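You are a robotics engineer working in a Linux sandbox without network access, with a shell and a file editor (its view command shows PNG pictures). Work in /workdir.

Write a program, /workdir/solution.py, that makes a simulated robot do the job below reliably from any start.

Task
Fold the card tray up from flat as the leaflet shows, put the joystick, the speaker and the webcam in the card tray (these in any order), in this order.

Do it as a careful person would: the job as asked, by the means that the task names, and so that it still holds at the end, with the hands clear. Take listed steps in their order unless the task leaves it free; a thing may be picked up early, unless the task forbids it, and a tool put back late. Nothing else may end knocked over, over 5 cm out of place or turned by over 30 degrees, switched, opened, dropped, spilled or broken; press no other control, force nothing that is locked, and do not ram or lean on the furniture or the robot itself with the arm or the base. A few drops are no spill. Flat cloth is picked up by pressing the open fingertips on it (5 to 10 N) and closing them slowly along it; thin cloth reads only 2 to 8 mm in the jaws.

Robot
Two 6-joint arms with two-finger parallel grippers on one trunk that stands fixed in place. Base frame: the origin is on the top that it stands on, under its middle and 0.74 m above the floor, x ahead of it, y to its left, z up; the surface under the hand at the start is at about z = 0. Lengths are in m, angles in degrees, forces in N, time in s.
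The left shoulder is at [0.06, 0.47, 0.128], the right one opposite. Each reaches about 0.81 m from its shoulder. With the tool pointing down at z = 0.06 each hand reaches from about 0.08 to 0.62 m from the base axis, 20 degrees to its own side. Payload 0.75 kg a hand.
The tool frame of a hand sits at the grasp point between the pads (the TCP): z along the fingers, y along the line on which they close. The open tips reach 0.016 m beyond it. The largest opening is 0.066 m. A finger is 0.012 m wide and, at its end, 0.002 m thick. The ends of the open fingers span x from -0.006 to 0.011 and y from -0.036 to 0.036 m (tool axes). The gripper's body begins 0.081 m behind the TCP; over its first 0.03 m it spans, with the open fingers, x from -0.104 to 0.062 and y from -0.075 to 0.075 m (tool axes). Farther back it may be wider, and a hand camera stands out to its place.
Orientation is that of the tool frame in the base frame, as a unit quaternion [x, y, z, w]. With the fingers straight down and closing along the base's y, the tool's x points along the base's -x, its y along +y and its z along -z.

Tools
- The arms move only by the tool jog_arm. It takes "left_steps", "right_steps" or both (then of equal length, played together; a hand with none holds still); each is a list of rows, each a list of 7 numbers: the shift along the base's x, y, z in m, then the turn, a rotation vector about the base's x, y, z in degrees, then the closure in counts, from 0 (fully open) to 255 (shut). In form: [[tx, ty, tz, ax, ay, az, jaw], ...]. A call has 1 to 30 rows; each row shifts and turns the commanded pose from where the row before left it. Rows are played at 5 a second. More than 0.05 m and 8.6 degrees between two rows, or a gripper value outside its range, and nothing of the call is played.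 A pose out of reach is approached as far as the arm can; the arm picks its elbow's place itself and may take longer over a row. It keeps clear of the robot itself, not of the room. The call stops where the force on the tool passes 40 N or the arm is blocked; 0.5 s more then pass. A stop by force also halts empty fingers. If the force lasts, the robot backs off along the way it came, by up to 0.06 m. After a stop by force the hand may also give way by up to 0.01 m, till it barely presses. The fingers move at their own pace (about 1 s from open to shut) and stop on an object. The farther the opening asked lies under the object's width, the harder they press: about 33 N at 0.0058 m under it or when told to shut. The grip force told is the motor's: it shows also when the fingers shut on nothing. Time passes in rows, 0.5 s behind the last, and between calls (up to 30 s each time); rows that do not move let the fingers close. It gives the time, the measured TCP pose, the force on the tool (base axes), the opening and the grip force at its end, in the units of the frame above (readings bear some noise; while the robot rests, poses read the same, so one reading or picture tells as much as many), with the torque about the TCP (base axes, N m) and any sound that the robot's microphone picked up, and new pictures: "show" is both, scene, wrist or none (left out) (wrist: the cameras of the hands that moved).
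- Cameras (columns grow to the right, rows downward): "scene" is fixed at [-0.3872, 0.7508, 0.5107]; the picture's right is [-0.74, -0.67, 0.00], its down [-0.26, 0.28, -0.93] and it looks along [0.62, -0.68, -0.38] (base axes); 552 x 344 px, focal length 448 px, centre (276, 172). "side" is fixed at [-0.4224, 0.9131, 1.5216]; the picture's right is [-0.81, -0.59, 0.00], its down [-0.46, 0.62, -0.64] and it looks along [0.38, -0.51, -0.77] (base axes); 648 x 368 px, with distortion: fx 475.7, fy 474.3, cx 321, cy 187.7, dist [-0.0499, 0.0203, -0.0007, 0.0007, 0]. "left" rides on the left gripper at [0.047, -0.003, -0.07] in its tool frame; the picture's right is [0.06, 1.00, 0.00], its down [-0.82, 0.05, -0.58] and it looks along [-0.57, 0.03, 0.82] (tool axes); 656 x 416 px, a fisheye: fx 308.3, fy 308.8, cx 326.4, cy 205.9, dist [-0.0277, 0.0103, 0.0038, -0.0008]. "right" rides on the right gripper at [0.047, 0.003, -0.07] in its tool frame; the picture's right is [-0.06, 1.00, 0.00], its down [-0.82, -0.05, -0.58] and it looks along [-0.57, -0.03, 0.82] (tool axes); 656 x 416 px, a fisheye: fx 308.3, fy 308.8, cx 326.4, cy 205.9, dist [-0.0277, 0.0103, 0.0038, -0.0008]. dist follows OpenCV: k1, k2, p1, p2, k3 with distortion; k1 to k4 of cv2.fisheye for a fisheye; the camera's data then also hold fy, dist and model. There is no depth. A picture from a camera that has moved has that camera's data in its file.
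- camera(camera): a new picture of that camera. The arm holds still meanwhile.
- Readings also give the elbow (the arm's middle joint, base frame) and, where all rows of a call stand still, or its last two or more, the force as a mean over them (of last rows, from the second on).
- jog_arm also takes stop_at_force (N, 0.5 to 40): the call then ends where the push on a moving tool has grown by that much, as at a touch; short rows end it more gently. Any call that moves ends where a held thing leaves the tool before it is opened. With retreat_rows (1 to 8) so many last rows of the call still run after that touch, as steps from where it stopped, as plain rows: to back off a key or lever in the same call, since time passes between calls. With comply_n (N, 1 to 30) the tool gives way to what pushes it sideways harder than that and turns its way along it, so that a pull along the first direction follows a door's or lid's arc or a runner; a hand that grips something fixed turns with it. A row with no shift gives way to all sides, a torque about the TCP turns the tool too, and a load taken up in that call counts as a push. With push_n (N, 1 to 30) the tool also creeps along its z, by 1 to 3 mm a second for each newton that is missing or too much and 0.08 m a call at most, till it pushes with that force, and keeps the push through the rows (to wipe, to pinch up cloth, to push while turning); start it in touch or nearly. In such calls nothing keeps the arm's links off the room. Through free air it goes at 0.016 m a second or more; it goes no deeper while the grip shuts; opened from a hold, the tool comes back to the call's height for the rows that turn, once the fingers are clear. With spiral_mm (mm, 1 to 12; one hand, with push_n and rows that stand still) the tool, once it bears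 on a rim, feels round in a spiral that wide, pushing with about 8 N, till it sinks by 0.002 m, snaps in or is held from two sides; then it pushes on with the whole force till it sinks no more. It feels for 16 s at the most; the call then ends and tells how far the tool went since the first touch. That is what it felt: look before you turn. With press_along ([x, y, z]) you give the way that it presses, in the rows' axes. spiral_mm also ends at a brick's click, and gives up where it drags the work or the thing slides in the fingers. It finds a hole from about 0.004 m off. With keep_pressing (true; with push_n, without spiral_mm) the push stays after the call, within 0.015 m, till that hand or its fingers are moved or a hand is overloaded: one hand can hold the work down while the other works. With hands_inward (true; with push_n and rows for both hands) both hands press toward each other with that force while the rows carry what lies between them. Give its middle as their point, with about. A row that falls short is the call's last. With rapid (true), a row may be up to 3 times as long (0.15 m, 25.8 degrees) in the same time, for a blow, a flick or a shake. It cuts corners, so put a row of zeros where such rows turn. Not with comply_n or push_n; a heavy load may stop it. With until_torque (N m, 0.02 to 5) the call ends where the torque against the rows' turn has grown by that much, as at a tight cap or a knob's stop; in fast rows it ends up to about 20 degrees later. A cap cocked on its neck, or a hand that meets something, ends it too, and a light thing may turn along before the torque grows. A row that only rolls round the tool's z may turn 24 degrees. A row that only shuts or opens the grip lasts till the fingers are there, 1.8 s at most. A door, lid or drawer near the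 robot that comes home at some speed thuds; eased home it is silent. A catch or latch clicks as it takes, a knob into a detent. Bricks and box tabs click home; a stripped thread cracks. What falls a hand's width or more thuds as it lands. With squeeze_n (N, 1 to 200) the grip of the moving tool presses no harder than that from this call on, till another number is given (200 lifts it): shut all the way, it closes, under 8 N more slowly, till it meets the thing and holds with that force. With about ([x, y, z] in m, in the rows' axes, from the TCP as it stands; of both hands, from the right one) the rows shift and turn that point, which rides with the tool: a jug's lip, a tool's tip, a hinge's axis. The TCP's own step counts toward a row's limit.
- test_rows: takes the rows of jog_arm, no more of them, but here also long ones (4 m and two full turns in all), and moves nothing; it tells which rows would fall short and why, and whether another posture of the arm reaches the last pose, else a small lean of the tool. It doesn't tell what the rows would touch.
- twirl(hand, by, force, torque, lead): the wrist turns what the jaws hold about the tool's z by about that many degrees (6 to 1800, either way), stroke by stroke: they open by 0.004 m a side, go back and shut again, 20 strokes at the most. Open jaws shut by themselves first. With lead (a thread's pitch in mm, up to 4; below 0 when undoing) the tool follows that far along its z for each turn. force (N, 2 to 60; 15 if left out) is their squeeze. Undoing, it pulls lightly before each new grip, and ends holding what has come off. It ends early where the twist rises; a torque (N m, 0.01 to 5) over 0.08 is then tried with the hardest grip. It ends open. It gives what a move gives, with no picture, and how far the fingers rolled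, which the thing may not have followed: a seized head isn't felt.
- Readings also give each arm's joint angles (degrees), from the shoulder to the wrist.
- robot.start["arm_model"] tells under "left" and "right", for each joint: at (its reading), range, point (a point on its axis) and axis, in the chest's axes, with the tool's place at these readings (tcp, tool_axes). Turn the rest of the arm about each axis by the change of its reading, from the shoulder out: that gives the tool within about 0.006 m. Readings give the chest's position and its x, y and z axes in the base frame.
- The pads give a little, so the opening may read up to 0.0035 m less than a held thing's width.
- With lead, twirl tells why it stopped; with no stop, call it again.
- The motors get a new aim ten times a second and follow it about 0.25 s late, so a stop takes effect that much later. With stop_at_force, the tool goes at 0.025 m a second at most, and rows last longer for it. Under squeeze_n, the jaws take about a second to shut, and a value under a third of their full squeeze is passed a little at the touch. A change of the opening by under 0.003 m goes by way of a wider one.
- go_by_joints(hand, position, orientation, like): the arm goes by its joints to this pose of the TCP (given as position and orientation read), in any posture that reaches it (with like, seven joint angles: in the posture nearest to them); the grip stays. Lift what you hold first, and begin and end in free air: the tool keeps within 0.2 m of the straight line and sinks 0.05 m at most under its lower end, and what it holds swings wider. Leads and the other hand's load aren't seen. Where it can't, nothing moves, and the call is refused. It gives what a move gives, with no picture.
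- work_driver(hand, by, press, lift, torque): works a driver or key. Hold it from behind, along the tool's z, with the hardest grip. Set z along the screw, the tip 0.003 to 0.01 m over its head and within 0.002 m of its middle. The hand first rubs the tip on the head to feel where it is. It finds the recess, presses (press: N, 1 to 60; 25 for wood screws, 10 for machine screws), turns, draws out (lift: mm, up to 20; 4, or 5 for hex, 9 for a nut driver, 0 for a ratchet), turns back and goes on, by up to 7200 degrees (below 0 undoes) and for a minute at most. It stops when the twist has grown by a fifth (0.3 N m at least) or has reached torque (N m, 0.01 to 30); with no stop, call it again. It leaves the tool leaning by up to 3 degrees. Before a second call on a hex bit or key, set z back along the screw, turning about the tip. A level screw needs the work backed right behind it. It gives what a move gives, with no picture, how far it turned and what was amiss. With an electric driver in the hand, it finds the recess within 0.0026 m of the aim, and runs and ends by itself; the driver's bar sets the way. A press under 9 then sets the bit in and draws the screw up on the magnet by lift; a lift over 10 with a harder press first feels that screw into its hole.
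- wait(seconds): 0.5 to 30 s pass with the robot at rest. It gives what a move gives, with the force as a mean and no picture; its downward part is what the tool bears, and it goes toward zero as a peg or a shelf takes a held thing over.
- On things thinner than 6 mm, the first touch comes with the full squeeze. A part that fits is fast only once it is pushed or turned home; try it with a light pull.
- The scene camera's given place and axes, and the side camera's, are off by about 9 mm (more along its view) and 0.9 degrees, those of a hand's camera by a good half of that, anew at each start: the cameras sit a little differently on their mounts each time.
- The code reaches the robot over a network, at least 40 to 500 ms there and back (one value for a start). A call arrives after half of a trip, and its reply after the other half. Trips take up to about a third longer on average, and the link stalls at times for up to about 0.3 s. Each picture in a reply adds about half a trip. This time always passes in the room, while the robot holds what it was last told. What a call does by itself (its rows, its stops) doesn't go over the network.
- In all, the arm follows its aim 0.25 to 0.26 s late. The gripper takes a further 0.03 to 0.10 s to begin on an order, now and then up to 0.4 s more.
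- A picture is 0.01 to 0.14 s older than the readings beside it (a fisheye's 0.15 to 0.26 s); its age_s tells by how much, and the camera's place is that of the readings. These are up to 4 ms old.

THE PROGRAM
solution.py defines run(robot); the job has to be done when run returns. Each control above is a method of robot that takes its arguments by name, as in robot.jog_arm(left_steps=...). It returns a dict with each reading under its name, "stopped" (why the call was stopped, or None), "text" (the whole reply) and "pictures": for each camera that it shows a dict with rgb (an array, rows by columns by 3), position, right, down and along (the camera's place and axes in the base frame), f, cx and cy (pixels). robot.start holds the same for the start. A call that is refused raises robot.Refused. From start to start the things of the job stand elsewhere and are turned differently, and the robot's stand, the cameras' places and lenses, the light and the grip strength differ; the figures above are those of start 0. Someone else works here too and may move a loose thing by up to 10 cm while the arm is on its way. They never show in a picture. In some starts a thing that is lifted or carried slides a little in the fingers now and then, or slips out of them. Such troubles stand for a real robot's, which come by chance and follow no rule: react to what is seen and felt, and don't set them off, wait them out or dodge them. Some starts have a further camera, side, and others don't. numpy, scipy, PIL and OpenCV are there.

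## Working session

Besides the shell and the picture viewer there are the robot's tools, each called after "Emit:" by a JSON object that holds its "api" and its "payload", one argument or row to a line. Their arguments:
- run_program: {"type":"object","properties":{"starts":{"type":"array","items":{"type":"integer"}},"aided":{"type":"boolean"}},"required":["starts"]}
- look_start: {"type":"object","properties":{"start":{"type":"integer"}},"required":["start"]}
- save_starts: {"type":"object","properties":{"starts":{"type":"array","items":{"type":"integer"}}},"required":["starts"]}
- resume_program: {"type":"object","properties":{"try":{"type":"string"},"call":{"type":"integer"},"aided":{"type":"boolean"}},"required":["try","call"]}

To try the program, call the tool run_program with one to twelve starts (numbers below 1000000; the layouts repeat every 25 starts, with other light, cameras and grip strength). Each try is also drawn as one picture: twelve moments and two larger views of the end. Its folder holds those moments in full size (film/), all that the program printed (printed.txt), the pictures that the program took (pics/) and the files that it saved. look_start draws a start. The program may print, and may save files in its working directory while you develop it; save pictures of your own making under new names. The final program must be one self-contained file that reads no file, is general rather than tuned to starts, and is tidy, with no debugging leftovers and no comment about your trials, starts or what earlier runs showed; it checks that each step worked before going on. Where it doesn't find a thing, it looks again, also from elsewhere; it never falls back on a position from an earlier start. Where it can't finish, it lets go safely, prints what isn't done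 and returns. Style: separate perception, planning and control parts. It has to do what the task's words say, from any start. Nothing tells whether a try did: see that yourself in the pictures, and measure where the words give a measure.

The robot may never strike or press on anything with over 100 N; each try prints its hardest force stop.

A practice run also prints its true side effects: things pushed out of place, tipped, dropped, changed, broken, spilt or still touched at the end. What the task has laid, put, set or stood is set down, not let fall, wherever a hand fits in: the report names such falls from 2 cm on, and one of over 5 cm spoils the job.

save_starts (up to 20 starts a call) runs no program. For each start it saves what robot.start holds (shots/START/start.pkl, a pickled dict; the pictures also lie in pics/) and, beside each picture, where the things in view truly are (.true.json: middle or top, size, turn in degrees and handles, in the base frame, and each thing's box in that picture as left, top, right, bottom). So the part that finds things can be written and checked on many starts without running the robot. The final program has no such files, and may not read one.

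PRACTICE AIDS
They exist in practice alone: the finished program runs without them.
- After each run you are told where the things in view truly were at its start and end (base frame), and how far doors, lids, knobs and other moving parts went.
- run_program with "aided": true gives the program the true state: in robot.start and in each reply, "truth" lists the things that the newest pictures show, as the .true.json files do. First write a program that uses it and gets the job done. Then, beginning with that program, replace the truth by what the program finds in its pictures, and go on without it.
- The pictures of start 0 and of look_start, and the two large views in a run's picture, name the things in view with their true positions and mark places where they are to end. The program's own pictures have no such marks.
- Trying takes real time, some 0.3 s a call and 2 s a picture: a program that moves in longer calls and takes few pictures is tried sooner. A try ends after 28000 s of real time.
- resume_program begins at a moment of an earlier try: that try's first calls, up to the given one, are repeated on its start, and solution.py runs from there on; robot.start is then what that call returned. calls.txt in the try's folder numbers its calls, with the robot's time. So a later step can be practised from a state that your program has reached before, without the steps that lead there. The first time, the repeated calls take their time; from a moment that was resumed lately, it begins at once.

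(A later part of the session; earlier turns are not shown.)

```bash
cd /workdir && cat b.sh && wc -l src/*.py && cat src/f_plan.py
```

```text
#!/bin/bash
cd /workdir; touch src/d2_read.py; cat src/a_base.py src/b_card.py src/b2_arm.py src/c_picture.py src/d_fit.py src/d2_read.py src/d3_scene.py src/f_plan.py src/e_rig.py src/g_job.py dev/h.py "$@" > solution.py; python3 -m py_compile solution.py; date
   86 src/a_base.py
   70 src/b2_arm.py
   78 src/b_card.py
   79 src/c_picture.py
  114 src/d2_read.py
  134 src/d3_scene.py
  277 src/d_fit.py
  223 src/e_rig.py
  573 src/f_plan.py
  438 src/g_job.py
 2072 total


# ---------------------------------------------------------------------------
# Planning: the hands' ways. Plain numbers in this part are mm, degrees and N.
# ---------------------------------------------------------------------------

OTHER = {'left': 'right', 'right': 'left'}
INNER, MIDDLE, OUTER = -1, 0, 1     # the finger nearer to the tray's middle, the line between, the farther one
SAFE_HEIGHT = 115
OPEN = 66
WALL_RAISED, WALL_GRIPS, WALL_STANDS, EAR_IN = 9, 60, 72, 66      # the least angles that serve the next move
EDGE_RAISED = 7         # the least height of a flap's edge for a finger to get under it
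FLAP_BARS_EARS = 19     # a flap bent up farther than this stands in the way of the ears' tips


@dataclass
class Step:
    """A stretch of a hand's way. What is left out stays as it was, save the push."""
    pose: np.ndarray = None
    opening: float = None
    push: np.ndarray = None
    speed: float = 0.18
    rows: int = 1


def hand_axes(hand, tilt=0.0, lean=0.0, yaw=0.0):
    """Fingers down and closing along x; tilted to point away from the arm, leant about y, turned about z."""
    s = SIGN[hand]
    return turn(Z, s * yaw) @ turn(X, -s * tilt) @ turn(Y, lean) @ tool_axes(-Z, s * X)


def direction(degrees):
    return np.array([np.cos(np.radians(degrees)), np.sin(np.radians(degrees))])


def rest_pose(hand):
    return pose(hand_axes(hand), (0.16, SIGN[hand] * 0.24, 0.2))


def survey_poses(hand, centre):
    """Poses from which a hand's camera sees the flat card in many ways."""
    near = [((-0.01, 0.11, 0.09), 0, 20, -25), ((0.01, 0.08, 0.12), 32, -14, -20)]
    far = [((0.08, 0.21, 0.12), 24, 0, 30), ((0.02, 0.22, 0.13), 0, -12, 20)]
    stations = [near[0], far[0], near[1], far[1]] if hand == 'left' else [far[0], near[0], far[1], near[1]]
    return [pose(hand_axes(hand, *angles), (centre[0] + x, centre[1] + SIGN[hand] * y, z))
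            for (x, y, z), *angles in stations]


def overview_pose(hand, card, attempt=0):
    """A pose over a hand's own end of the card, from which its camera sees all of the card."""
    x, y, z = ((0, 165, 165), (15, 190, 215), (-15, 175, 135), (0, 230, 250))[attempt]
    return card.frame @ pose(hand_axes(hand), np.array([x, SIGN[hand] * y, z]) * MM)


def rise(tool):
    """Straight up, till the fingertips are above every part of the card."""
    return Step(moved(tool, np.r_[0, 0, max(0, SAFE_HEIGHT * MM - apply(tool, TIP)[2]), 0, 0, 0]), speed=0.12)


def press_pose(hand, card, x=0, y=40, tilt=25, height=0):
    """Both fingertips on the tray's floor, y toward the hand's own end."""
    point = np.array([x, SIGN[hand] * y, 1.5 + height]) * MM
    return card.frame @ tool_at(point, hand_axes(hand, tilt), TIP + X * TIP_HALF_WIDTH)


def press_down(hand, card, opening=50, force=23, **where):
    return [Step(press_pose(hand, card, height=SAFE_HEIGHT, **where), opening * MM),
            Step(press_pose(hand, card, height=10, **where), speed=0.12),
            Step(press_pose(hand, card, **where), speed=0.04), Step(push=-Z * force, rows=2)]


class Section:
    """An upright plane across a crease, along which a hand closes: u runs outward from the crease, z up."""

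    def __init__(self, card, origin, outward, axes, tilted=False):
        self.origin = apply(card.frame, np.r_[origin, 0] * MM)
        self.outward = card.frame[:3, :3] @ outward
        self.axes = card.frame[:3, :3] @ axes
        self.side = np.sign(self.axes[:, 1] @ self.outward)
        self.corner = X * TIP_HALF_WIDTH * tilted

    def step(self, finger, point, roll=0, opening=0, **how):
        """A fingertip to a point (u, z), with the hand rolled toward the tray's middle."""
        place = self.origin + (self.outward * point[0] + Z * point[1]) * MM
        R = turn(np.cross(self.outward, Z), roll) @ self.axes
        return Step(tool_at(place, R, fingertip(finger * self.side, opening * MM) + self.corner), opening * MM, **how)

    def tip(self, arm, finger):
        offset = apply(arm.tool, fingertip(finger * self.side, arm.width) + self.corner) - self.origin
        return np.array([offset @ self.outward, offset[2]]) / MM


def wall_section(card, wall, hand, y, tilt):
    sx = WALL_SIGN[wall]
    return Section(card, (sx * 66, SIGN[hand] * y), X * sx, hand_axes(hand, tilt), True)


def end_section(card, end, y=95.8):
    return Section(card, (0, SIGN[end] * y), Y * SIGN[end], tool_axes(-Z, Y))


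@dataclass
class Pinch:
    """Raises a flat panel: one fingertip stands just inside its crease, the other lifts its edge by friction."""
    section: Section
    length: float
    inset: float
    roll: float
    pushes: tuple = (18, 18, 18)    # downward, while it lands, closes and lifts
    squeeze: float = 7
    creep: float = 0.0              # how far the inner finger slides toward the crease for each degree of roll

    BITE = 9                        # how much narrower than the panel the fingers are told to close

    def span(self, roll):
        """The opening at which the outer finger still meets the edge."""
        angle = roll + np.degrees(np.arcsin(self.inset / self.length * np.sin(np.radians(roll))))
        return np.linalg.norm(direction(angle) * self.length + (self.inset, 0))

    def holds(self, width):
        return width / MM > self.span(self.roll) - self.BITE + 2.5

    def slid_to(self, width):
        """The same pinch, with the inner finger as near to the crease as the grip's width tells."""
        return replace(self, inset=min(self.inset, width / MM + 1.5 - self.length))

    def over(self, height, **how):
        return self.section.step(INNER, (-self.inset, height), self.roll, OPEN, **how)

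    def land(self):
        return [self.over(1.5, speed=0.03), Step(push=-Z * self.pushes[0], rows=2)]

    def hold(self, roll, force, rows=1):
        step = self.section.step(INNER, (-self.inset, 1.5), roll, self.span(roll), push=-Z * force, rows=rows)
        return replace(step, opening=step.opening - (self.BITE + self.creep * roll) * MM)

    def close(self, rows):
        return [self.hold(self.roll, self.pushes[1], rows)]

    def lift(self, roll):
        """Slowly while the outer finger bears on the table, so that it closes on the edge before it leaves it."""
        slow = np.arange(self.roll, max(self.roll, 1) + 0.01, 0.25)
        fast = np.linspace(slow[-1], roll, int(np.ceil((roll - slow[-1]) / 2.5)) + 1)
        return [self.hold(r, self.pushes[2]) for r in (*slow[1:], *fast[1:])]

    def let_go(self, roll, width):
        opening = min(OPEN, width / MM + 8)
        return [self.section.step(INNER, (-self.inset, z), r, opening, **how)
                for z, r, how in ((2.5, roll, {'rows': 2}), (5, roll, {'rows': 2}), (60, roll * 0.4, {'speed': 0.08}))]


def wall_pinches(card, wall, attempt=0):
    """The upright hand that starts a long wall, and the tilted one that takes it over, with their pinches.

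    At the back wall the joints' friction takes up part of the push as the fingers close, so more is asked for.
    """
    inset, roll, taking_roll = ((15.5, -1.8, 0.5), (14, -1.3, 0), (16.5, -2.5, 1), (13.5, -1.7, 0.5),
                                (14.5, -0.8, 0))[attempt % 5]
    starter, starting, taking, creep = {'back': ('left', (18, 28, 28), (20, 31, 26), 0.1),
                                        'front': ('right', (17, 17, 17), (17, 17, 14), 0.0)}[wall]
    taker = OTHER[starter]
    return {starter: Pinch(wall_section(card, wall, starter, 82, 3), 47.2, inset, roll, starting, 8),
            taker: Pinch(wall_section(card, wall, taker, 75, 32), 47.2, 14, taking_roll, taking, 12, creep)}


def flap_pinch(card, end, attempt=0):
    return Pinch(end_section(card, end, 142.7), 50.7, 12.8, (-1.1, -0.5, -1.8)[attempt % 3])


class WallPush:
    """One hand's outer finger gets under a raised long wall and folds it over; the other holds the floor."""
    OPENING = 45

    def __init__(self, card, wall):
        self.hand = 'right' if wall == 'back' else 'left'
        self.section = wall_section(card, wall, self.hand, 40, 32)
        self.holder = dict(opening=36, x=-WALL_SIGN[wall] * 14, tilt=42)
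        self.start = card.angle(wall)

    @staticmethod
    def contact(angle):
        face = direction(angle - 90) * 0.75 + (0, 0.75)
        if angle > 90:
            return face + direction(angle) * 34
        return np.maximum(face + direction(angle) * np.interp(angle, (50, 80), (44.2, 47.2)) - (0, 13), (-99, 3))

    def outside(self, height=3, **how):
        edge = 47.2 * direction(max(0, self.start - 12))[0]
        return self.section.step(OUTER, (edge + 5, height), 0, self.OPENING, **how)

    def at(self, angle):
        return self.section.step(OUTER, self.contact(angle), 0, self.OPENING, speed=0.05)

    def over(self, angle):
        return [self.outside(speed=0.08)] + [self.at(a) for a in np.linspace(self.start, angle, 17)]

    def back(self, angle):
        return [self.at(a) for a in np.arange(angle - 8, 75, -8)] + [self.section.step(OUTER, (14, 70), 0, self.OPENING)]

    def reached(self, arm):
        u, z = self.section.tip(arm, OUTER)
        return np.degrees(np.arctan2(z - 0.75, u))


class EarPush:
    """A fingertip sweeps an ear inward, low on its outer face, and far enough for it to stay across the end."""
    OVERFOLD = 147
    HOLDER = dict(y=40, tilt=28, force=20)

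    def __init__(self, card, end, wall):
        self.card, self.end, self.sx = card, end, WALL_SIGN[wall]
        self.start = min(card.angle(f'{end} {wall}'), 30) - 15
        self.lean = direction(card.angle(wall))[0]

    def at(self, angle, height=None, opening=None, **how):
        height = height or np.interp(angle, (-10, 45), (11, 21)) + 48 * self.lean * direction(np.clip(angle, 0, 90))[1]
        radius, clearance = np.interp(angle, (0, 60), (42, 46)), np.interp(angle, (90, 150), (1, 2.5))
        point = (66 + 21 * self.lean, 93.4) + direction(90 + angle) * radius + direction(angle) * clearance
        point[1] = point[1] if angle > 0 else 93.4 + np.interp(angle, (-20, 0), (25, 42))
        opening = (opening or np.interp(angle, (88, 112), (30, 4))) * MM
        R = (turn(Y, -self.sx * np.interp(angle, (85, 135), (0, 12)))
             @ hand_axes(self.end, np.interp(angle, (20, 90), (28, 38))))
        tip = fingertip(np.sign(R[0, 1] * self.sx), opening) - X * TIP_HALF_WIDTH
        place = np.r_[point * (self.sx, SIGN[self.end]), height] * MM
        return Step(self.card.frame @ tool_at(place, R, tip), opening, **how)

    def above(self):
        return self.at(self.start, 70)

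    def over(self):
        return ([self.above(), Step(rows=2), self.at(self.start, speed=0.08)]
                + [self.at(angle, speed=0.05) for angle in np.linspace(self.start, self.OVERFOLD, 19)[1:]])

    def back(self):
        return ([self.at(angle, opening=4, speed=0.06) for angle in np.arange(self.OVERFOLD - 10, 65, -10)]
                + [self.at(66, 70, 4)])


class Flap:
    """An end flap of outer wall, top and inner wall, and the ways of the hand on its side that fold it."""
    OUTER_WALL, TOP, INNER_WALL = 46.9, 4.7, 46.0
    RAMP = -28      # the roll at which the back of a finger slopes under an edge
    HOLDER = dict(tilt=26)

    def __init__(self, card, end):
        self.section = end_section(card, end)
        self.outer, self.top, self.inner = (card.angle(f'{end} {part}') for part in ('outer', 'top', 'inner'))
        self.fold = self.top + self.inner

    @property
    def closed(self):
        return self.outer > 78 and self.fold > 125

    @property
    def creased(self):
        return self.fold > 36

    @property
    def edge(self):
        return (direction(self.outer) * self.OUTER_WALL + direction(self.outer + self.top) * self.TOP
                + direction(self.outer + self.fold) * self.INNER_WALL)

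    @property
    def tip(self):
        """The part of the flap that lies farthest out."""
        return direction(self.outer) * self.OUTER_WALL if self.creased else self.edge

    def above(self):
        return self.section.step(INNER, (87, 70), -20)

    def on_raised_part(self, height, **how):
        return self.section.step(MIDDLE, (87, height), **how)

    def outside(self, height, **how):
        return self.section.step(INNER, (self.tip[0] + 10, height), self.RAMP, **how)

    def carry(self, deeper):
        """The shut fingers push under the raised tip and carry it up till the outer wall stands."""
        lowest = 0.4 * min(self.tip[1], 15) - deeper
        reach, start = np.linalg.norm(self.tip), np.degrees(np.arctan2(self.tip[1], self.tip[0]))
        points = []
        for angle in np.arange(0, 81 - start, 5):
            u, z = direction(start + angle) * (reach - np.interp(angle, (0, 10, 30, 60), (7, 8, 4, 1)))
            points.append((u + 3, max(lowest, z - np.interp(angle, (0, 10, 50, 80), (10, 8, 14, 16)))))
        points += [np.array(point) * reach / 97 for point in ((8, 80), (-10, 80))]
        return ([self.outside(40), self.outside(max(lowest, self.tip[1] - 10), speed=0.06)]
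                + [self.section.step(INNER, point, self.RAMP, speed=0.04) for point in points])

    def leave(self):
        height = np.linalg.norm(self.tip) - 12
        return [self.section.step(INNER, point, self.RAMP, speed=0.08) for point in ((45, height), (70, 105))]

    def around(self, outer, pointing, back=0, opening=0, **how):
        """The jaws around the inner wall and the top, with their tips at the top's crease."""
        point = direction(outer) * (self.OUTER_WALL - 2) + (0, 0.75) + direction(pointing) * back
        return self.section.step(MIDDLE, point, pointing - 90, opening, **how)

    def straddle(self, back, **how):
        return self.around(self.outer, self.outer + self.fold, back, 40, **how)

    def crease(self):
        """The shut jaws bend the top's crease alone, which is stiffer than its neighbour till it has been bent."""
        return [self.around(self.outer - 5, 90, speed=0.03), self.around(35, 115, speed=0.03)]

    def release(self):
        return [self.around(42, 100, speed=0.05), Step(opening=40 * MM, rows=4), self.around(42, 95, 62, 40, speed=0.08)]

    def on_inner_wall(self, outer, pointing, clear=0, **how):
        """The inner finger on the inner wall, with the hand rolled so that the other finger passes low outside."""
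        pointing = min(pointing, 150)
        point = direction(outer) * 47.7 + direction(pointing) * 37 + direction(pointing - 90) * (2 + clear)
        return self.section.step(INNER, point, -42, 60, **how)

    def before_tuck(self, height=0):
        step = self.on_inner_wall(self.outer, self.outer + self.fold, 10)
        return replace(step, pose=moved(step.pose, np.r_[0, 0, height * MM, 0, 0, 0]))

    def between(self, inner, outer, force=0):
        """The two fingertips at two points."""
        u, z = np.subtract(outer, inner)
        return self.section.step(INNER, inner, np.degrees(np.arctan2(z, u)), np.hypot(u, z), push=-Z * force, speed=0.04)

    def pressing(self, outer, slope, backing, force=0):
        """The inner finger on the sloping inner wall, while the other backs the outer wall."""
        crease = direction(outer) * 47.6 - (self.TOP, 0)
        return self.between(crease + direction(180 + slope) * 33 + direction(90 + slope) * 2, backing, force)

    def stand(self):
        """Stands the outer wall up by pushing on the inner wall, till the outer finger is behind it."""
        way = [self.on_inner_wall(a, a + self.fold + 10, speed=0.04) for a in np.linspace(min(self.outer, 70), 75, 4)]
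        return [self.before_tuck()] + way + [self.pressing(80, -33, (9.5, 36)), self.pressing(84, -18, (5, 33)),
                                             self.pressing(86, 0, (3.5, 31), 2)]

    def roll_down(self):
        return [self.pressing(87, 14, (3, 28), 4), self.pressing(87, 30, (3, 24), 4)]

    def over_end(self):
        return replace(self.between((-40, 75), (10, 68)), speed=0.15)

    def lower(self):
        return [self.pressing(88, 45, (3, 20), 4), self.between((-19, 14), (2, 14), 2)]

    def clamp(self, height=13, **how):
        return replace(self.section.step(INNER, (-5.5, height), 0, 6, **how), opening=0.0)

    def unclamp(self):
        return [self.section.step(INNER, (-24, 10), 0, 40, rows=4)]


def on_end_wall(card, end, height=0, **how):
    """Both fingertips on the top of an end wall, over its tabs."""
    return Step(card.frame @ tool_at(np.array([0, SIGN[end] * 90, 49 + height]) * MM, hand_axes(end)), 50 * MM, **how)


def wall_grip(card, wall, hand, height=28, **how):
    """The jaws around a standing long wall, which sets it upright, and by which the card is moved."""
    return Step(wall_section(card, wall, hand, 25, 20).step(MIDDLE, (1, height)).pose, **how)


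def ears_in(card, end):
    return min(card.angle(f'{end} {wall}') for wall in WALL_SIGN) > EAR_IN or Flap(card, end).closed


def next_move(card, latched, tries):
    """The next thing to do to the card, in the leaflet's order, and the part to do it to."""
    for wall in ('back', 'front'):
        if card.angle(wall) < WALL_STANDS - 14 * any(card.angle(f'{end} {wall}') > 30 for end in HANDS):
            return 'fold_wall' if card.angle(wall) > WALL_RAISED else 'raise_wall', wall
    for end in ('right', 'left'):
        if Flap(card, end).edge[1] < EDGE_RAISED and max(card.angle(f'{end} {wall}') for wall in WALL_SIGN) < 30:
            return 'raise_flap', end
    for end in ('left', 'right'):
        if not ears_in(card, end):
            barred = Flap(card, end).fold > FLAP_BARS_EARS and min(card.angle(f'{end} {wall}') for wall in WALL_SIGN) < 15
            return 'ease_flap' if barred and tries['ease_flap', end] < 2 else 'fold_ears', end
    for end in ('right', 'left'):
        flap = Flap(card, end)
        if flap.closed:
            if end not in latched:
                return 'seat_flap', end
        elif flap.outer < 26:
            return 'stand_flap', end
        else:
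            return 'tuck_flap' if flap.creased else 'crease_flap', end
    return None


# ---------------------------------------------------------------------------
# Planning: the parts
# ---------------------------------------------------------------------------

# Heights of the fingertips: to carry a part over the walls, to look at it, to grip it and to set it down.
CARRY_HEIGHT, HOVER_HEIGHT, GRIP_HEIGHT, SET_HEIGHT = 68, 47, 7, 3.5
SLOTS = [(0, 52 * MM), (0, 0), (0, -52 * MM)]
FOOTPRINT = np.array([40, 24]) * MM     # half of what a part and the fingers around it cover
WATCH_POSE = pose(hand_axes('left', 15), (0.2, 0.3, 0.2))


def search_poses():
    """Poses from which the right hand's camera looks down on the table beside the card."""
    places = ((0.18, -0.19), (0.22, -0.31), (0.1, -0.24), (0.3, -0.22), (0.2, -0.11), (0.03, -0.27), (0.33, -0.35))
    return [pose(hand_axes('right', -20), (x, y, 0.25)) for x, y in places]


def over_tray(card):
    """A pose from which the right hand's camera looks down on all of the tray's floor."""
    return card.frame @ tool_at((0, -0.055, 0.23), hand_axes('right', -14), np.array([47, 0, -70]) * MM)


def beyond_tray(card, points):
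    """How far points of the table lie outside the tray's walls."""
    local = apply(inverse(card.frame), np.c_[points, np.zeros(len(points))])
    return (np.abs(local[:, :2]) - (HALF_WIDTH, HALF_LENGTH)).max(axis=1)


def free_spot(card, litter):
    """The first free place of the row along the tray's middle, else the place that is least covered."""
    def covered(spot):
        return np.count_nonzero((np.abs(litter - spot) < FOOTPRINT).all(axis=1))

    grid = [(x * MM, y * MM) for x in (0, -8, 8, -16, 16) for y in sorted(range(-62, 63, 4), key=abs)]
    return apply(card.frame, (*min(SLOTS + grid, key=lambda spot: max(0, covered(spot) - 10)), 0))[:2]


@dataclass
class Grip:
    """How the right hand takes a part: the direction in which it closes (radians), its tilt and its opening."""
    yaw: float
    tilt: float
    opening: float

    def at(self, point, height, **how):
        R = hand_axes('right', self.tilt, yaw=-np.degrees(self.yaw))
        return Step(tool_at(np.r_[point, (height + 8) * MM], R, TIP - Z * 8 * MM), **how)

    def in_tray(self, card, spot, shoulder):
        """The grip turned square to the tray, and set upright as far as the arm needs to reach a spot."""
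        for tilt in np.linspace(self.tilt, 0, 5):
            grip = replace(self, yaw=card.place[2], tilt=tilt)
            if np.linalg.norm(apply(grip.at(spot, CARRY_HEIGHT).pose, -Z * WRIST_TO_TCP) - shoulder) < WRIST_REACH[1]:
                break
        return grip


def grips_for(part, others, card, room):
    """The ways to grip a part, those with the most room first."""
    options = []
    for (line, width), back, tilt in product(part.spans(), (0, np.pi), (0, -15, -28, 15)):
        grip = Grip(line - back, tilt, min(OPEN * MM, width + 22 * MM))
        T = grip.at(part.centre, GRIP_HEIGHT).pose
        tips, body = apply(T, [fingertip(side, grip.opening + 8 * MM) for side in (-1, 1)])[:, :2], apply(T, HAND_BODY)
        margins = [np.linalg.norm(tips - other.centre, axis=1).min() - max(other.look.size) / 2 * MM for other in others]
        margins += [(grip.opening - width) / 2, beyond_tray(card, tips).min() - 14 * MM, room.beside_leaflet(body) / 2,
                    np.linalg.norm(body[:, :2], axis=1).min() - TRUNK_RADIUS_HIGH - 10 * MM,
                    np.linalg.norm(body[:, :2] - room.shoulders['right'][:2], axis=1).min() - WAIST_RADIUS]
        if abs(grip.yaw) < np.radians(115):
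            lack = np.maximum(9 - np.array(margins) / MM, 0).sum()
            options.append((lack + 2 * abs(grip.yaw) + 0.2 * abs(tilt) + 0.1 * width / MM, grip))
    return [grip for _, grip in sorted(options, key=lambda option: option[0])]


def carry_way(grip, placing, start, spot):
    """From a part's place to above its spot, around the leaflet and the trunk."""
    corner = (spot[0], np.clip(start[1], -0.22, spot[1]))
    return [grip.at(start, CARRY_HEIGHT, speed=0.08), placing.at(corner, CARRY_HEIGHT, speed=0.12),
            placing.at(spot, CARRY_HEIGHT, speed=0.12)]


# ---------------------------------------------------------------------------
# Planning: where the card has to lie for each stage
# ---------------------------------------------------------------------------

HAND_BODY = np.array([(x, side * y, z) for side in (-1, 1) for x, y, z in (
    (22, 77, -78), (-22, 77, -78), (-108, 27, -92), (-108, 27, -135), (62, 35, -80))]) * MM
TRUNK_RADIUS_LOW, TRUNK_RADIUS_HIGH = 0.082, 0.043     # what fingertips and the rest of a hand keep from the trunk
TRUNK_RADIUS_PRESSING = 0.06                           # a hand that presses down is commanded lower, to the trunk's foot
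WRIST_REACH = (0.108, 0.602)                           # least from the waist's axis, most from the shoulder
WAIST_RADIUS = 0.1                                     # what a hand keeps from its own arm's base
LEAST_WRIST_BEND = 6                                   # a straighter wrist would have to spin
LEAFLET_SLOPE = np.tan(np.radians(56))
ROOM_NEEDED, ROOM_TO_SPARE = 5 * MM, 11 * MM


def holder_extremes(card, hand, **how):
    low = press_down(hand, card, **how)[2].pose
    return [(hand, Step(moved(low, np.r_[0, 0, height * MM, 0, 0, 0]), 0.05)) for height in (0, 40, 80, SAFE_HEIGHT)]


def wall_extremes(card, wall):
    push = WallPush(card, wall)
    steps = [(push.hand, push.outside()), (push.hand, push.at(150))] + holder_extremes(card, OTHER[push.hand], **push.holder)
    if card.angle(wall) < WALL_RAISED:
        (starter, first), (taker, second) = wall_pinches(card, wall).items()
        steps += [(starter, first.over(SAFE_HEIGHT)), (starter, first.over(0, push=-Z))]
        steps += [(taker, second.hold(roll, 0)) for roll in range(0, 31, 6)]
    return steps


def ear_extremes(card, end):
    pushes = [EarPush(card, end, wall) for wall in WALL_SIGN]
    return ([(end, push.at(angle, 12)) for push in pushes for angle in (push.start, 20, 60, push.OVERFOLD)]
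            + holder_extremes(card, OTHER[end], **EarPush.HOLDER))


def pinch_extremes(card, end):
    return [(end, step) for step in (flap_pinch(card, end).over(0), flap_pinch(card, end).hold(38, 0))]


def flap_extremes(card, end):
    flap = Flap(card, end)
    steps = (flap.outside(2), flap.around(35, 115), flap.on_inner_wall(40, 90), *flap.lower())
    return [(end, step) for step in steps] + holder_extremes(card, OTHER[end], **Flap.HOLDER)


def packing_extremes(card, hand):
    grip = Grip(card.place[2], 0, OPEN * MM)
    steps = [grip.at(apply(card.frame, (*slot, 0))[:2], height, opening=grip.opening)
             for slot in SLOTS for height in (SET_HEIGHT, SAFE_HEIGHT)]
    return [(hand, step) for step in steps + [Step(over_tray(card), grip.opening)]]


class Room:
    """What is in the way of the card and the hands: the trunk, the leaflet, and whatever lies to the right."""

    def __init__(self, shoulders, leaflet, card):
        self.shoulders, self.leaflet = shoulders, leaflet
        self.right_bound = card_points(card)[:, 1].min()

    def beside_leaflet(self, points):
        """The least room that some points have before the leaflet's face or past its right end."""
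        x, y, z = apply(inverse(self.leaflet), points).T
        return np.maximum(z / LEAFLET_SLOPE - x, -y).min()

    def margins(self, places, card, steps):
        """For each place of the card, the least room left to it and to hands at these steps."""
        local = inverse(card.frame)
        frames = np.array([planar(*place)[:3].T for place in places])

        def spread(points):
            return np.c_[apply(local, points), np.ones(len(points))] @ frames

        def before_leaflet(points):
            return (points[..., 2] / LEAFLET_SLOPE - apply(inverse(self.leaflet), points)[..., 0]).min(axis=1)

        sheet = spread(card_points(card))
        margins = [before_leaflet(sheet) + 4 * MM, 4 * (sheet[..., 1].min(axis=1) - self.right_bound + 6 * MM)]
        for hand, step in steps:
            tips = spread(apply(step.pose, [fingertip(side, step.opening + 4 * MM) for side in (-1, 1)]))
            body = spread(apply(step.pose, HAND_BODY))
            wrist, tcp = np.moveaxis(spread(apply(step.pose, [-Z * WRIST_TO_TCP, 0 * Z])) - self.shoulders[hand], 1, 0)
            along = (tcp - wrist) / WRIST_TO_TCP
            trunk = TRUNK_RADIUS_HIGH if step.push is None else TRUNK_RADIUS_PRESSING
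            margins += [before_leaflet(tips), before_leaflet(body), tips[..., 1].min(axis=1) - self.right_bound,
                        np.linalg.norm(tips[..., :2], axis=-1).min(axis=1) - TRUNK_RADIUS_LOW,
                        np.linalg.norm(body[..., :2], axis=-1).min(axis=1) - trunk,
                        np.linalg.norm(wrist[:, :2], axis=1) - WRIST_REACH[0],
                        WRIST_REACH[1] - np.linalg.norm(wrist, axis=1),
                        np.linalg.norm((body - self.shoulders[hand])[..., :2], axis=-1).min(axis=1) - WAIST_RADIUS,
                        (wrist_bend(wrist, along) - LEAST_WRIST_BEND) * 2.5 * MM]
        return np.min(margins, axis=0)

    def better_place(self, card, steps, needed=ROOM_NEEDED):
        """The nearest place with ample room for these steps, or None where the card may stay."""
        now = self.margins([card.place], card, steps)[0]
        if now >= needed:
            return None
        places = np.array([(x, y, yaw) for x in np.arange(0.11, 0.235, 0.005) for y in np.arange(0, 0.185, 0.01)
                           for yaw in np.radians(np.arange(-14, 15, 2))])
        margins = self.margins(places, card, steps)
        way = np.linalg.norm((places - card.place) * (1, 1, 0.15), axis=1)
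        best = np.argmax(np.minimum(margins, needed + ROOM_TO_SPARE) - 0.02 * way - 0.01 * np.abs(places[:, 2]))
        return places[best] if margins[best] > now + 4 * MM else None
```

```bash
cd /workdir && cat src/g_job.py
```

```text
# ---------------------------------------------------------------------------
# Control: folding the tray
# ---------------------------------------------------------------------------

def survey(rig, attempt):
    """Finds the flat card and calibrates the arms on it, then finds the leaflet."""
    rig.move({hand: [Step(rest_pose(hand), FULL_OPENING)] for hand in HANDS}, squeeze=FULL_SQUEEZE)
    for hand in HANDS:
        rig.anchor(hand, rest_pose(hand))
    rig.move({hand: [Step(pose(hand_axes(hand), (0.16, SIGN[hand] * 0.19, 0.18 + 0.025 * attempt)))] for hand in HANDS},
             rest=3, show=True)
    views = [rig.view(hand) for hand in HANDS]
    card = search_card(views[attempt % 2], Card(np.array([0.18, 0.03, 0.0])), 0.16, 45)
    for poses in zip(*(survey_poses(hand, card.place) for hand in HANDS)):
        rig.move({hand: [Step(T)] for hand, T in zip(HANDS, poses)}, rest=3, show=True)
        views += [rig.view(hand) for hand in HANDS]
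    sightings = []
    for view in views:
        fit = fit_card([view], card, np.full(15, 1e-6), np.r_[[0.02] * 3, [0.08] * 3], (45, 30, 16, 8, 4, 3))
        if fit.matched > 50:
            sightings.append((view, fit.matches[0]))
    if min(sum(view.hand == hand for view, _ in sightings) for hand in HANDS) < 4:
        raise Failure('the flat card is not in sight')
    models, place, misfit = calibrate(rig.arms, sightings, card.place)
    if misfit > 1.2 + 0.4 * attempt:
        raise Failure('the views of the flat card do not agree')
    for hand, arm in rig.arms.items():
        arm.offsets, arm.mount = models[hand]
        arm.aim = arm.tool
    card = Card(place)
    leaflet = find_leaflet([replace(view, camera=rig.arms[view.hand].camera_at(view.joints)) for view in views], card)
    return card, Room({hand: arm.shoulder for hand, arm in rig.arms.items()}, leaflet, card)


class Folder:
    """Looks at the card, makes the next move that the leaflet asks for, and looks again."""
    MOST_TRIES = 12
    EXTREMES = {'raise_wall': wall_extremes, 'fold_wall': wall_extremes, 'fold_ears': ear_extremes,
                'raise_flap': pinch_extremes, 'stand_flap': flap_extremes, 'pack': packing_extremes}

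    def __init__(self, rig, card, room):
        self.rig, self.card, self.room = rig, card, room
        self.tries, self.troubles = Counter(), Counter()
        self.swept, self.latched = set(), set()

    def fold(self):
        self.inspect()
        while move := next_move(self.card, self.latched, self.tries):
            name, part = move
            if self.tries[move] >= self.MOST_TRIES:
                raise Failure(f'could not {name.replace("_", " the ")} ({part})')
            try:
                self.make_room(name, part)
                getattr(self, name)(part, self.tries[move])
            except Failure as trouble:
                print(f'{name} {part}: {trouble}')
                self.troubles[move] += 1
                self.rig.recover()
            self.tries[move] += 1
            self.inspect(part)

    def go(self, hand, steps, **how):
        self.rig.move({hand: steps}, **how)

    def park(self, *hands, attempt=0, show=False):
        ways = {hand: [Step(), rise(self.rig.arms[hand].aim), Step(overview_pose(hand, self.card, attempt), OPEN * MM)]
                for hand in hands}
        self.rig.move(ways, squeeze=FULL_SQUEEZE, rest=2 * show, show=show)

    def inspect(self, part=None):
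        """Reads the card from above with both hands, from other places if need be."""
        for attempt in range(4):
            try:
                if self.rig.adrift:
                    self.park(*HANDS, attempt=attempt)
                    self.rig.anchor_adrift()
                self.park(*HANDS, attempt=attempt, show=True)
                card = read_card([self.rig.view(hand) for hand in HANDS], self.card, part)
            except Failure as trouble:
                print(f'looking at the card: {trouble}')
                if self.rig.adrift:
                    self.rig.recover()
            else:
                self.card = card.bent({ear: min(card.angle(ear), 0) for ear in EARS if ear not in self.swept})
                return
        raise GiveUp('the card cannot be made out')

    def sight(self, hand, step=None):
        """Finds the card anew in the picture of a hand near its work, which cancels that arm's errors there."""
        if step:
            self.go(hand, [step], squeeze=FULL_SQUEEZE, rest=2, show=True)
        self.card = refit_card(self.rig.view(hand), self.card)
        return self.card

    def hold_floor(self, hand, **how):
        self.go(hand, press_down(hand, self.card, **how), squeeze=FULL_SQUEEZE)

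    def make_room(self, name, part):
        for _ in range(3 if name in self.EXTREMES else 0):
            needed = ROOM_NEEDED + 6 * MM * self.troubles[name, part]
            place = self.room.better_place(self.card, self.EXTREMES[name](self.card, part), needed)
            if place is None:
                return
            self.slide(place)

    def grip_wall(self, hand, wall):
        self.go(hand, [wall_grip(self.card, wall, hand, 85, opening=44 * MM), wall_grip(self.card, wall, hand, speed=0.1)],
                squeeze=FULL_SQUEEZE)
        self.go(hand, [Step(opening=0.0)], squeeze=14, rest=4)

    def straighten(self, hand, wall):
        """Sets a long wall upright, which lowers its ears to where a flap can pass over them."""
        self.grip_wall(hand, wall)
        self.go(hand, [Step(opening=30 * MM, rows=3), wall_grip(self.card, wall, hand, 85)], squeeze=FULL_SQUEEZE)
        self.card = self.card.bent({wall: 86})

    def slide(self, place):
        """Moves the card over the table: by its back wall once that stands, else under two fingertips."""
        hand = 'left' if self.card.place[1] + place[1] > 0.04 else 'right'
        goal = Card(place, self.card.angles)
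        aside = {OTHER[hand]: [Step(overview_pose(OTHER[hand], goal), speed=0.08)]}
        if self.card.angle('back') > WALL_GRIPS:
            self.grip_wall(hand, 'back')
            self.rig.move({hand: [wall_grip(goal, 'back', hand, speed=0.06)], **aside}, rest=1)
            self.rig.settle([hand], 1.5 * MM, 1)
            self.go(hand, [Step(opening=30 * MM, rows=3)], squeeze=FULL_SQUEEZE)
        else:
            self.hold_floor(hand, force=11)
            drag = np.r_[unit(place[:2] - self.card.place[:2] + 1e-6) * 7, -11]
            self.rig.move({hand: [Step(push=drag), Step(press_pose(hand, goal), push=drag, speed=0.05)], **aside}, rest=1)
        self.card = goal
        self.inspect()

    def pinch(self, hand, pinch):
        self.go(hand, pinch.land())
        self.go(hand, pinch.close(3), squeeze=pinch.squeeze, rest=3)

    def raise_wall(self, wall, attempt):
        """The upright hand lifts the edge a little; the tilted one, which has room to roll, takes it over."""
        rig = self.rig
        rig.move({hand: [pinch.over(SAFE_HEIGHT), pinch.over(55)]
                  for hand, pinch in wall_pinches(self.card, wall, attempt).items()},
                 squeeze=FULL_SQUEEZE, rest=2, show=True)
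        pinches = {hand: wall_pinches(self.sight(hand), wall, attempt)[hand] for hand in wall_pinches(self.card, wall)}
        (starter, first), (taker, second) = pinches.items()
        rig.move({hand: [pinch.over(9.5, speed=0.06)] for hand, pinch in pinches.items()}, rest=1)
        rig.settle(HANDS, 1.2 * MM, 2)
        self.pinch(starter, first)
        self.go(starter, first.lift(3.5), rest=1)
        holds = first.holds(rig.arms[starter].width)
        if holds:
            self.pinch(taker, second)
            second = second.slid_to(rig.arms[taker].width)
            self.go(taker, second.close(1), rest=2)
        self.go(starter, first.let_go(3.5, rig.arms[starter].width), squeeze=FULL_SQUEEZE)
        if holds:
            self.go(taker, second.lift(30), squeeze=second.squeeze, rest=8)
            self.go(taker, second.let_go(30, rig.arms[taker].width), squeeze=FULL_SQUEEZE)
            self.card = self.card.bent({wall: 15})

    def fold_wall(self, wall, attempt):
        overfold = {'back': 149, 'front': 144}[wall] + min(attempt, 2) * 4
        push = WallPush(self.card, wall)
        push = WallPush(self.sight(push.hand, push.outside(70)), wall)
        self.hold_floor(OTHER[push.hand], **push.holder)
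        self.go(push.hand, push.over(overfold), rest=1)
        aim = overfold
        for _ in range(2):
            aim += np.clip(overfold - push.reached(self.rig.arms[push.hand]), -10, 10)
            self.go(push.hand, [push.at(aim)], rest=1)
        self.rig.wait(6)
        self.go(push.hand, push.back(overfold))
        self.card = self.card.bent({wall: 85})

    def fold_ears(self, end, attempt):
        walls = [wall for wall in WALL_SIGN if self.card.angle(f'{end} {wall}') < EAR_IN + 6]
        self.sight(end, EarPush(self.card, end, walls[0]).above())
        self.hold_floor(OTHER[end], **EarPush.HOLDER)
        for wall in walls:
            if wall != walls[0]:
                self.sight(end, EarPush(self.card, end, wall).above())
            push = EarPush(self.card, end, wall)
            self.swept.add(f'{end} {wall}')
            self.go(end, push.over())
            self.rig.wait(5)
            self.go(end, push.back())
            self.card = self.card.bent({f'{end} {wall}': 80})

    def bend_flap(self, end, *angles):
        self.card = self.card.bent(flap_angles(end, angles))

    def raise_flap(self, end, attempt):
        roll = 26 if ears_in(self.card, end) else {'left': 32, 'right': 34}[end] + 3 * (self.card.angle(f'{end} inner') > 4)
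        pinch = flap_pinch(self.sight(end, flap_pinch(self.card, end).over(55)), end, attempt)
        self.go(end, [pinch.over(9, speed=0.06)], rest=1)
        self.rig.settle([end], 1.2 * MM, 2)
        self.pinch(end, pinch)
        self.go(end, pinch.lift(roll), rest=8)
        self.go(end, pinch.let_go(roll, self.rig.arms[end].width), squeeze=FULL_SQUEEZE)
        self.bend_flap(end, 0, 1, 11)

    def ease_flap(self, end, attempt):
        flap = Flap(self.sight(end, Flap(self.card, end).above()), end)
        self.go(end, [flap.on_raised_part(30, speed=0.08)], rest=1)
        self.rig.settle([end], 1 * MM, 2)
        self.go(end, [flap.on_raised_part(4.5 - 2.5 * attempt, speed=0.03)], rest=10)
        self.bend_flap(end, 0, 1, 14)

    def stand_flap(self, end, attempt):
        flap = Flap(self.card, end)
        if flap.edge[1] < (12 if attempt > 1 else EDGE_RAISED - 2) and not flap.creased:
            self.raise_flap(end, attempt)
        flap = Flap(self.sight(end, Flap(self.card, end).above()), end)
        self.hold_floor(OTHER[end], **Flap.HOLDER)
        self.go(end, flap.carry(min(attempt, 3)))
        self.rig.wait(2)
        self.go(end, flap.leave())
        self.bend_flap(end, 45, flap.top + 3, flap.inner + 3)

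    def crease_flap(self, end, attempt):
        flap = Flap(self.sight(end, Flap(self.card, end).straddle(62)), end)
        self.go(end, [flap.straddle(62), flap.straddle(15, speed=0.06), flap.straddle(0, speed=0.04)], rest=1)
        self.rig.settle([end], 1 * MM, 2)
        self.go(end, [Step(opening=0.0)], squeeze=25, rest=6)
        self.go(end, flap.crease(), rest=1)
        self.rig.wait(3)
        self.go(end, flap.release(), squeeze=FULL_SQUEEZE)
        self.bend_flap(end, 38, 44, 10)

    def tuck_flap(self, end, attempt):
        self.latched.discard(end)
        flap = Flap(self.card, end)
        if attempt % 3 == 2 and flap.outer + flap.fold < 125:
            return self.crease_flap(end, attempt)
        if not Flap(self.card, OTHER[end]).closed:
            for wall in WALL_SIGN:
                self.straighten(OTHER[end], wall)
        flap = Flap(self.sight(end, Flap(self.card, end).before_tuck(40)), end)
        self.hold_floor(OTHER[end], **Flap.HOLDER)
        self.go(end, flap.stand())
        self.park(OTHER[end])
        self.go(end, flap.roll_down(), rest=1)
        if flap.section.tip(self.rig.arms[end], INNER)[1] > 41:
            raise Failure('the inner wall did not go down')
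        self.latch(end, flap)

    def seat_flap(self, end, attempt):
        flap = Flap(self.sight(end, Flap(self.card, end).over_end()), end)
        self.go(end, [flap.over_end()])
        self.latch(end, flap)

    def latch(self, end, flap):
        """Clamps the inner wall to the outer one and presses both down, till the tabs click into their slots."""
        clicks = self.rig.clicks
        try:
            self.go(end, flap.lower())
            self.go(end, [flap.clamp(rows=4)], squeeze=FULL_SQUEEZE, rest=4)
            self.go(end, [flap.clamp(11, push=-Z * 22, rows=4)], squeeze=14, rest=6)
            self.go(end, [Step(rows=2)] + flap.unclamp(), squeeze=FULL_SQUEEZE, rest=2)
            self.bend_flap(end, 89.5, 88, 92)
            self.go(end, [rise(self.rig.arms[end].aim)])
            self.sight(end, on_end_wall(self.card, end, 45))
            self.go(end, [on_end_wall(self.card, end, 5, speed=0.1), on_end_wall(self.card, end, speed=0.03),
                          Step(push=-Z * 25, rows=4)], rest=6)
        finally:
            if self.rig.clicks > clicks:
                self.latched.add(end)


# ---------------------------------------------------------------------------
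# Control: packing the parts
# ---------------------------------------------------------------------------

class Packer:
    """Puts the parts into the folded tray with the right hand, one by one, looking before and after each."""
    MOST_TRIES = 12

    def __init__(self, rig, folder):
        self.rig, self.folder, self.arm = rig, folder, rig.arms['right']
        self.missing = set(PART_NAMES)
        self.tries = Counter()

    @property
    def card(self):
        return self.folder.card

    def pack(self):
        for _ in range(self.MOST_TRIES):
            try:
                self.folder.make_room('pack', 'right')
                seen, spot = self.look_inside()
                if not self.missing:
                    return
                self.move_part(self.look_outside(seen), spot)
            except Failure as trouble:
                print(f'packing: {trouble}')
                self.rig.recover()
                self.folder.inspect()
        raise Failure('too many tries')

    def go(self, steps, **how):
        self.rig.move({'right': steps}, **how)

    def look(self, steps):
        self.go(steps, squeeze=FULL_SQUEEZE, rest=3, show=True)
        return self.rig.view('right')

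    def look_from(self, T):
        return self.look([rise(self.arm.aim), Step(T, OPEN * MM)])

    def in_tray(self, part):
        return beyond_tray(self.card, [part.centre])[0] < 0

    def look_inside(self):
        """Notes which parts are missing from the tray. Returns the parts in view and a free spot for the next."""
        if not np.allclose(self.rig.arms['left'].aim, WATCH_POSE):
            self.rig.move({'left': [Step(WATCH_POSE, OPEN * MM)]})
        view = self.look_from(over_tray(self.card))
        self.folder.card = refit_card(view, self.card)
        top = TopView(view)
        seen = list(top.parts().values())
        self.missing = set(PART_NAMES) - {part.look.name for part in seen if self.in_tray(part) and self.tries[part.look.name]}
        return seen, free_spot(self.card, top.litter(self.card))

    def look_outside(self, seen):
        """The missing parts, sought from place to place till each of them has been seen standing upright."""
        parts = {}
        for T in search_poses():
            with suppress(Failure):
                seen = seen + list(TopView(self.look_from(T)).parts().values())
            parts = {part.look.name: part for part in sorted(seen, key=lambda part: part.likeness - part.look.likeness)
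                     if part.look.name in self.missing and not self.in_tray(part)}
            if sum(part.look in UPRIGHT for part in parts.values()) == len(self.missing):
                break
        if not parts:
            raise Failure('no part is in sight')
        return parts

    def move_part(self, parts, spot):
        name = min(parts, key=lambda name: (self.tries[name], -np.linalg.norm(parts[name].centre - self.arm.shoulder[:2])))
        self.tries[name] += 1
        part, grip = self.approach(parts.pop(name), parts.values(), spot)
        self.go([grip.at(part.centre, GRIP_HEIGHT, speed=0.05)], rest=1)
        if apply(self.arm.tool, TIP)[2] > (GRIP_HEIGHT + 7) * MM:
            raise Failure(f'the fingers did not get down beside the {name}')
        self.go([Step(opening=0.0)], squeeze=22, rest=6)
        placing = grip.in_tray(self.card, spot, self.arm.shoulder)
        try:
            self.carry(carry_way(grip, placing, part.centre, spot))
            self.check_tray()
        except Failure:
            self.rig.anchor_adrift()
            self.carry([grip.at(part.centre, CARRY_HEIGHT, speed=0.08)])
            self.set_down(grip, part.centre, GRIP_HEIGHT - 1)
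            raise
        self.set_down(placing, spot, SET_HEIGHT)

    def approach(self, part, others, spot):
        """Comes to a halt just over a part, following it if it has been moved meanwhile."""
        for _ in range(4):
            grip = self.choose_grip(part, others, spot)
            view = self.look([grip.at(part.centre, 75, opening=grip.opening), grip.at(part.centre, HOVER_HEIGHT, speed=0.1)])
            seen = TopView(view).parts(lenience=0.06 * min(self.tries[part.look.name], 3)).get(part.look.name)
            if seen is None:
                break
            turned = min(((line - grip.yaw + np.pi / 2) % np.pi - np.pi / 2
                          for line, width in seen.spans() if width < grip.opening - 12 * MM), key=abs, default=np.pi)
            shift, part = np.linalg.norm(seen.centre - part.centre), seen
            if shift < 12 * MM and abs(turned) < np.radians(16):
                grip = replace(grip, yaw=grip.yaw + turned * (not part.look.round))
                self.go([grip.at(part.centre, HOVER_HEIGHT - 4, speed=0.05)], rest=1)
                self.rig.settle(['right'], 1.5 * MM, 2)
                return part, grip
        raise Failure(f'the {part.look.name} is not where it was')

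    def choose_grip(self, part, others, spot):
        for grip in grips_for(part, others, self.card, self.folder.room)[:40]:
            way = carry_way(grip, grip.in_tray(self.card, spot, self.arm.shoulder), part.centre, spot)
            if self.rig.can_reach('right', [grip.at(part.centre, 75), grip.at(part.centre, 0, speed=0.06)] + way):
                return grip
        raise Failure(f'the {part.look.name} is out of reach')

    def check_tray(self):
        """The left hand makes sure that the tray has not been moved while the right hand was away."""
        refit_card(self.rig.view('left'), self.card)

    def carry(self, steps, **how):
        if self.arm.width > 8 * MM:
            self.go(steps, carrying=True, **how)
        if self.arm.width <= 8 * MM:
            raise Failure('the part is not in the hand')

    def set_down(self, grip, point, height):
        self.carry([grip.at(point, height + 10, speed=0.06), grip.at(point, height, speed=0.025)], rest=2)
        self.go([Step(opening=min(OPEN * MM, self.arm.width + 14 * MM), rows=4)], squeeze=FULL_SQUEEZE)
        self.go([grip.at(point, 75, speed=0.08)])


# ---------------------------------------------------------------------------
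# Control: the job
# ---------------------------------------------------------------------------

def find_work(rig):
    for attempt in range(4):
        try:
            return survey(rig, attempt)
        except (Failure, rig.robot.Refused) as trouble:
            print(f'looking for the card: {trouble}')
            if rig.adrift:
                rig.recover()
    raise GiveUp('the card cannot be made out')


def withdraw(rig):
    """Takes the hands clear of the work."""
    rig.deadline = np.inf
    for _ in range(2):
        try:
            return rig.move({hand: [rise(arm.aim), Step(rest_pose(hand), FULL_OPENING)] for hand, arm in rig.arms.items()})
        except Failure:
            rig.recover()


def run(robot):
    rig, packer = Rig(robot), None
    try:
        folder = Folder(rig, *find_work(rig))
        folder.fold()
        packer = Packer(rig, folder)
        packer.pack()
    except (Failure, GiveUp) as reason:
        left = f'not in the tray: {", ".join(sorted(packer.missing))}' if packer else 'the tray is not folded and packed'
        print(f'Not done ({reason}); {left}.')
        rig.deadline = np.inf
        rig.recover()
    withdraw(rig)
```

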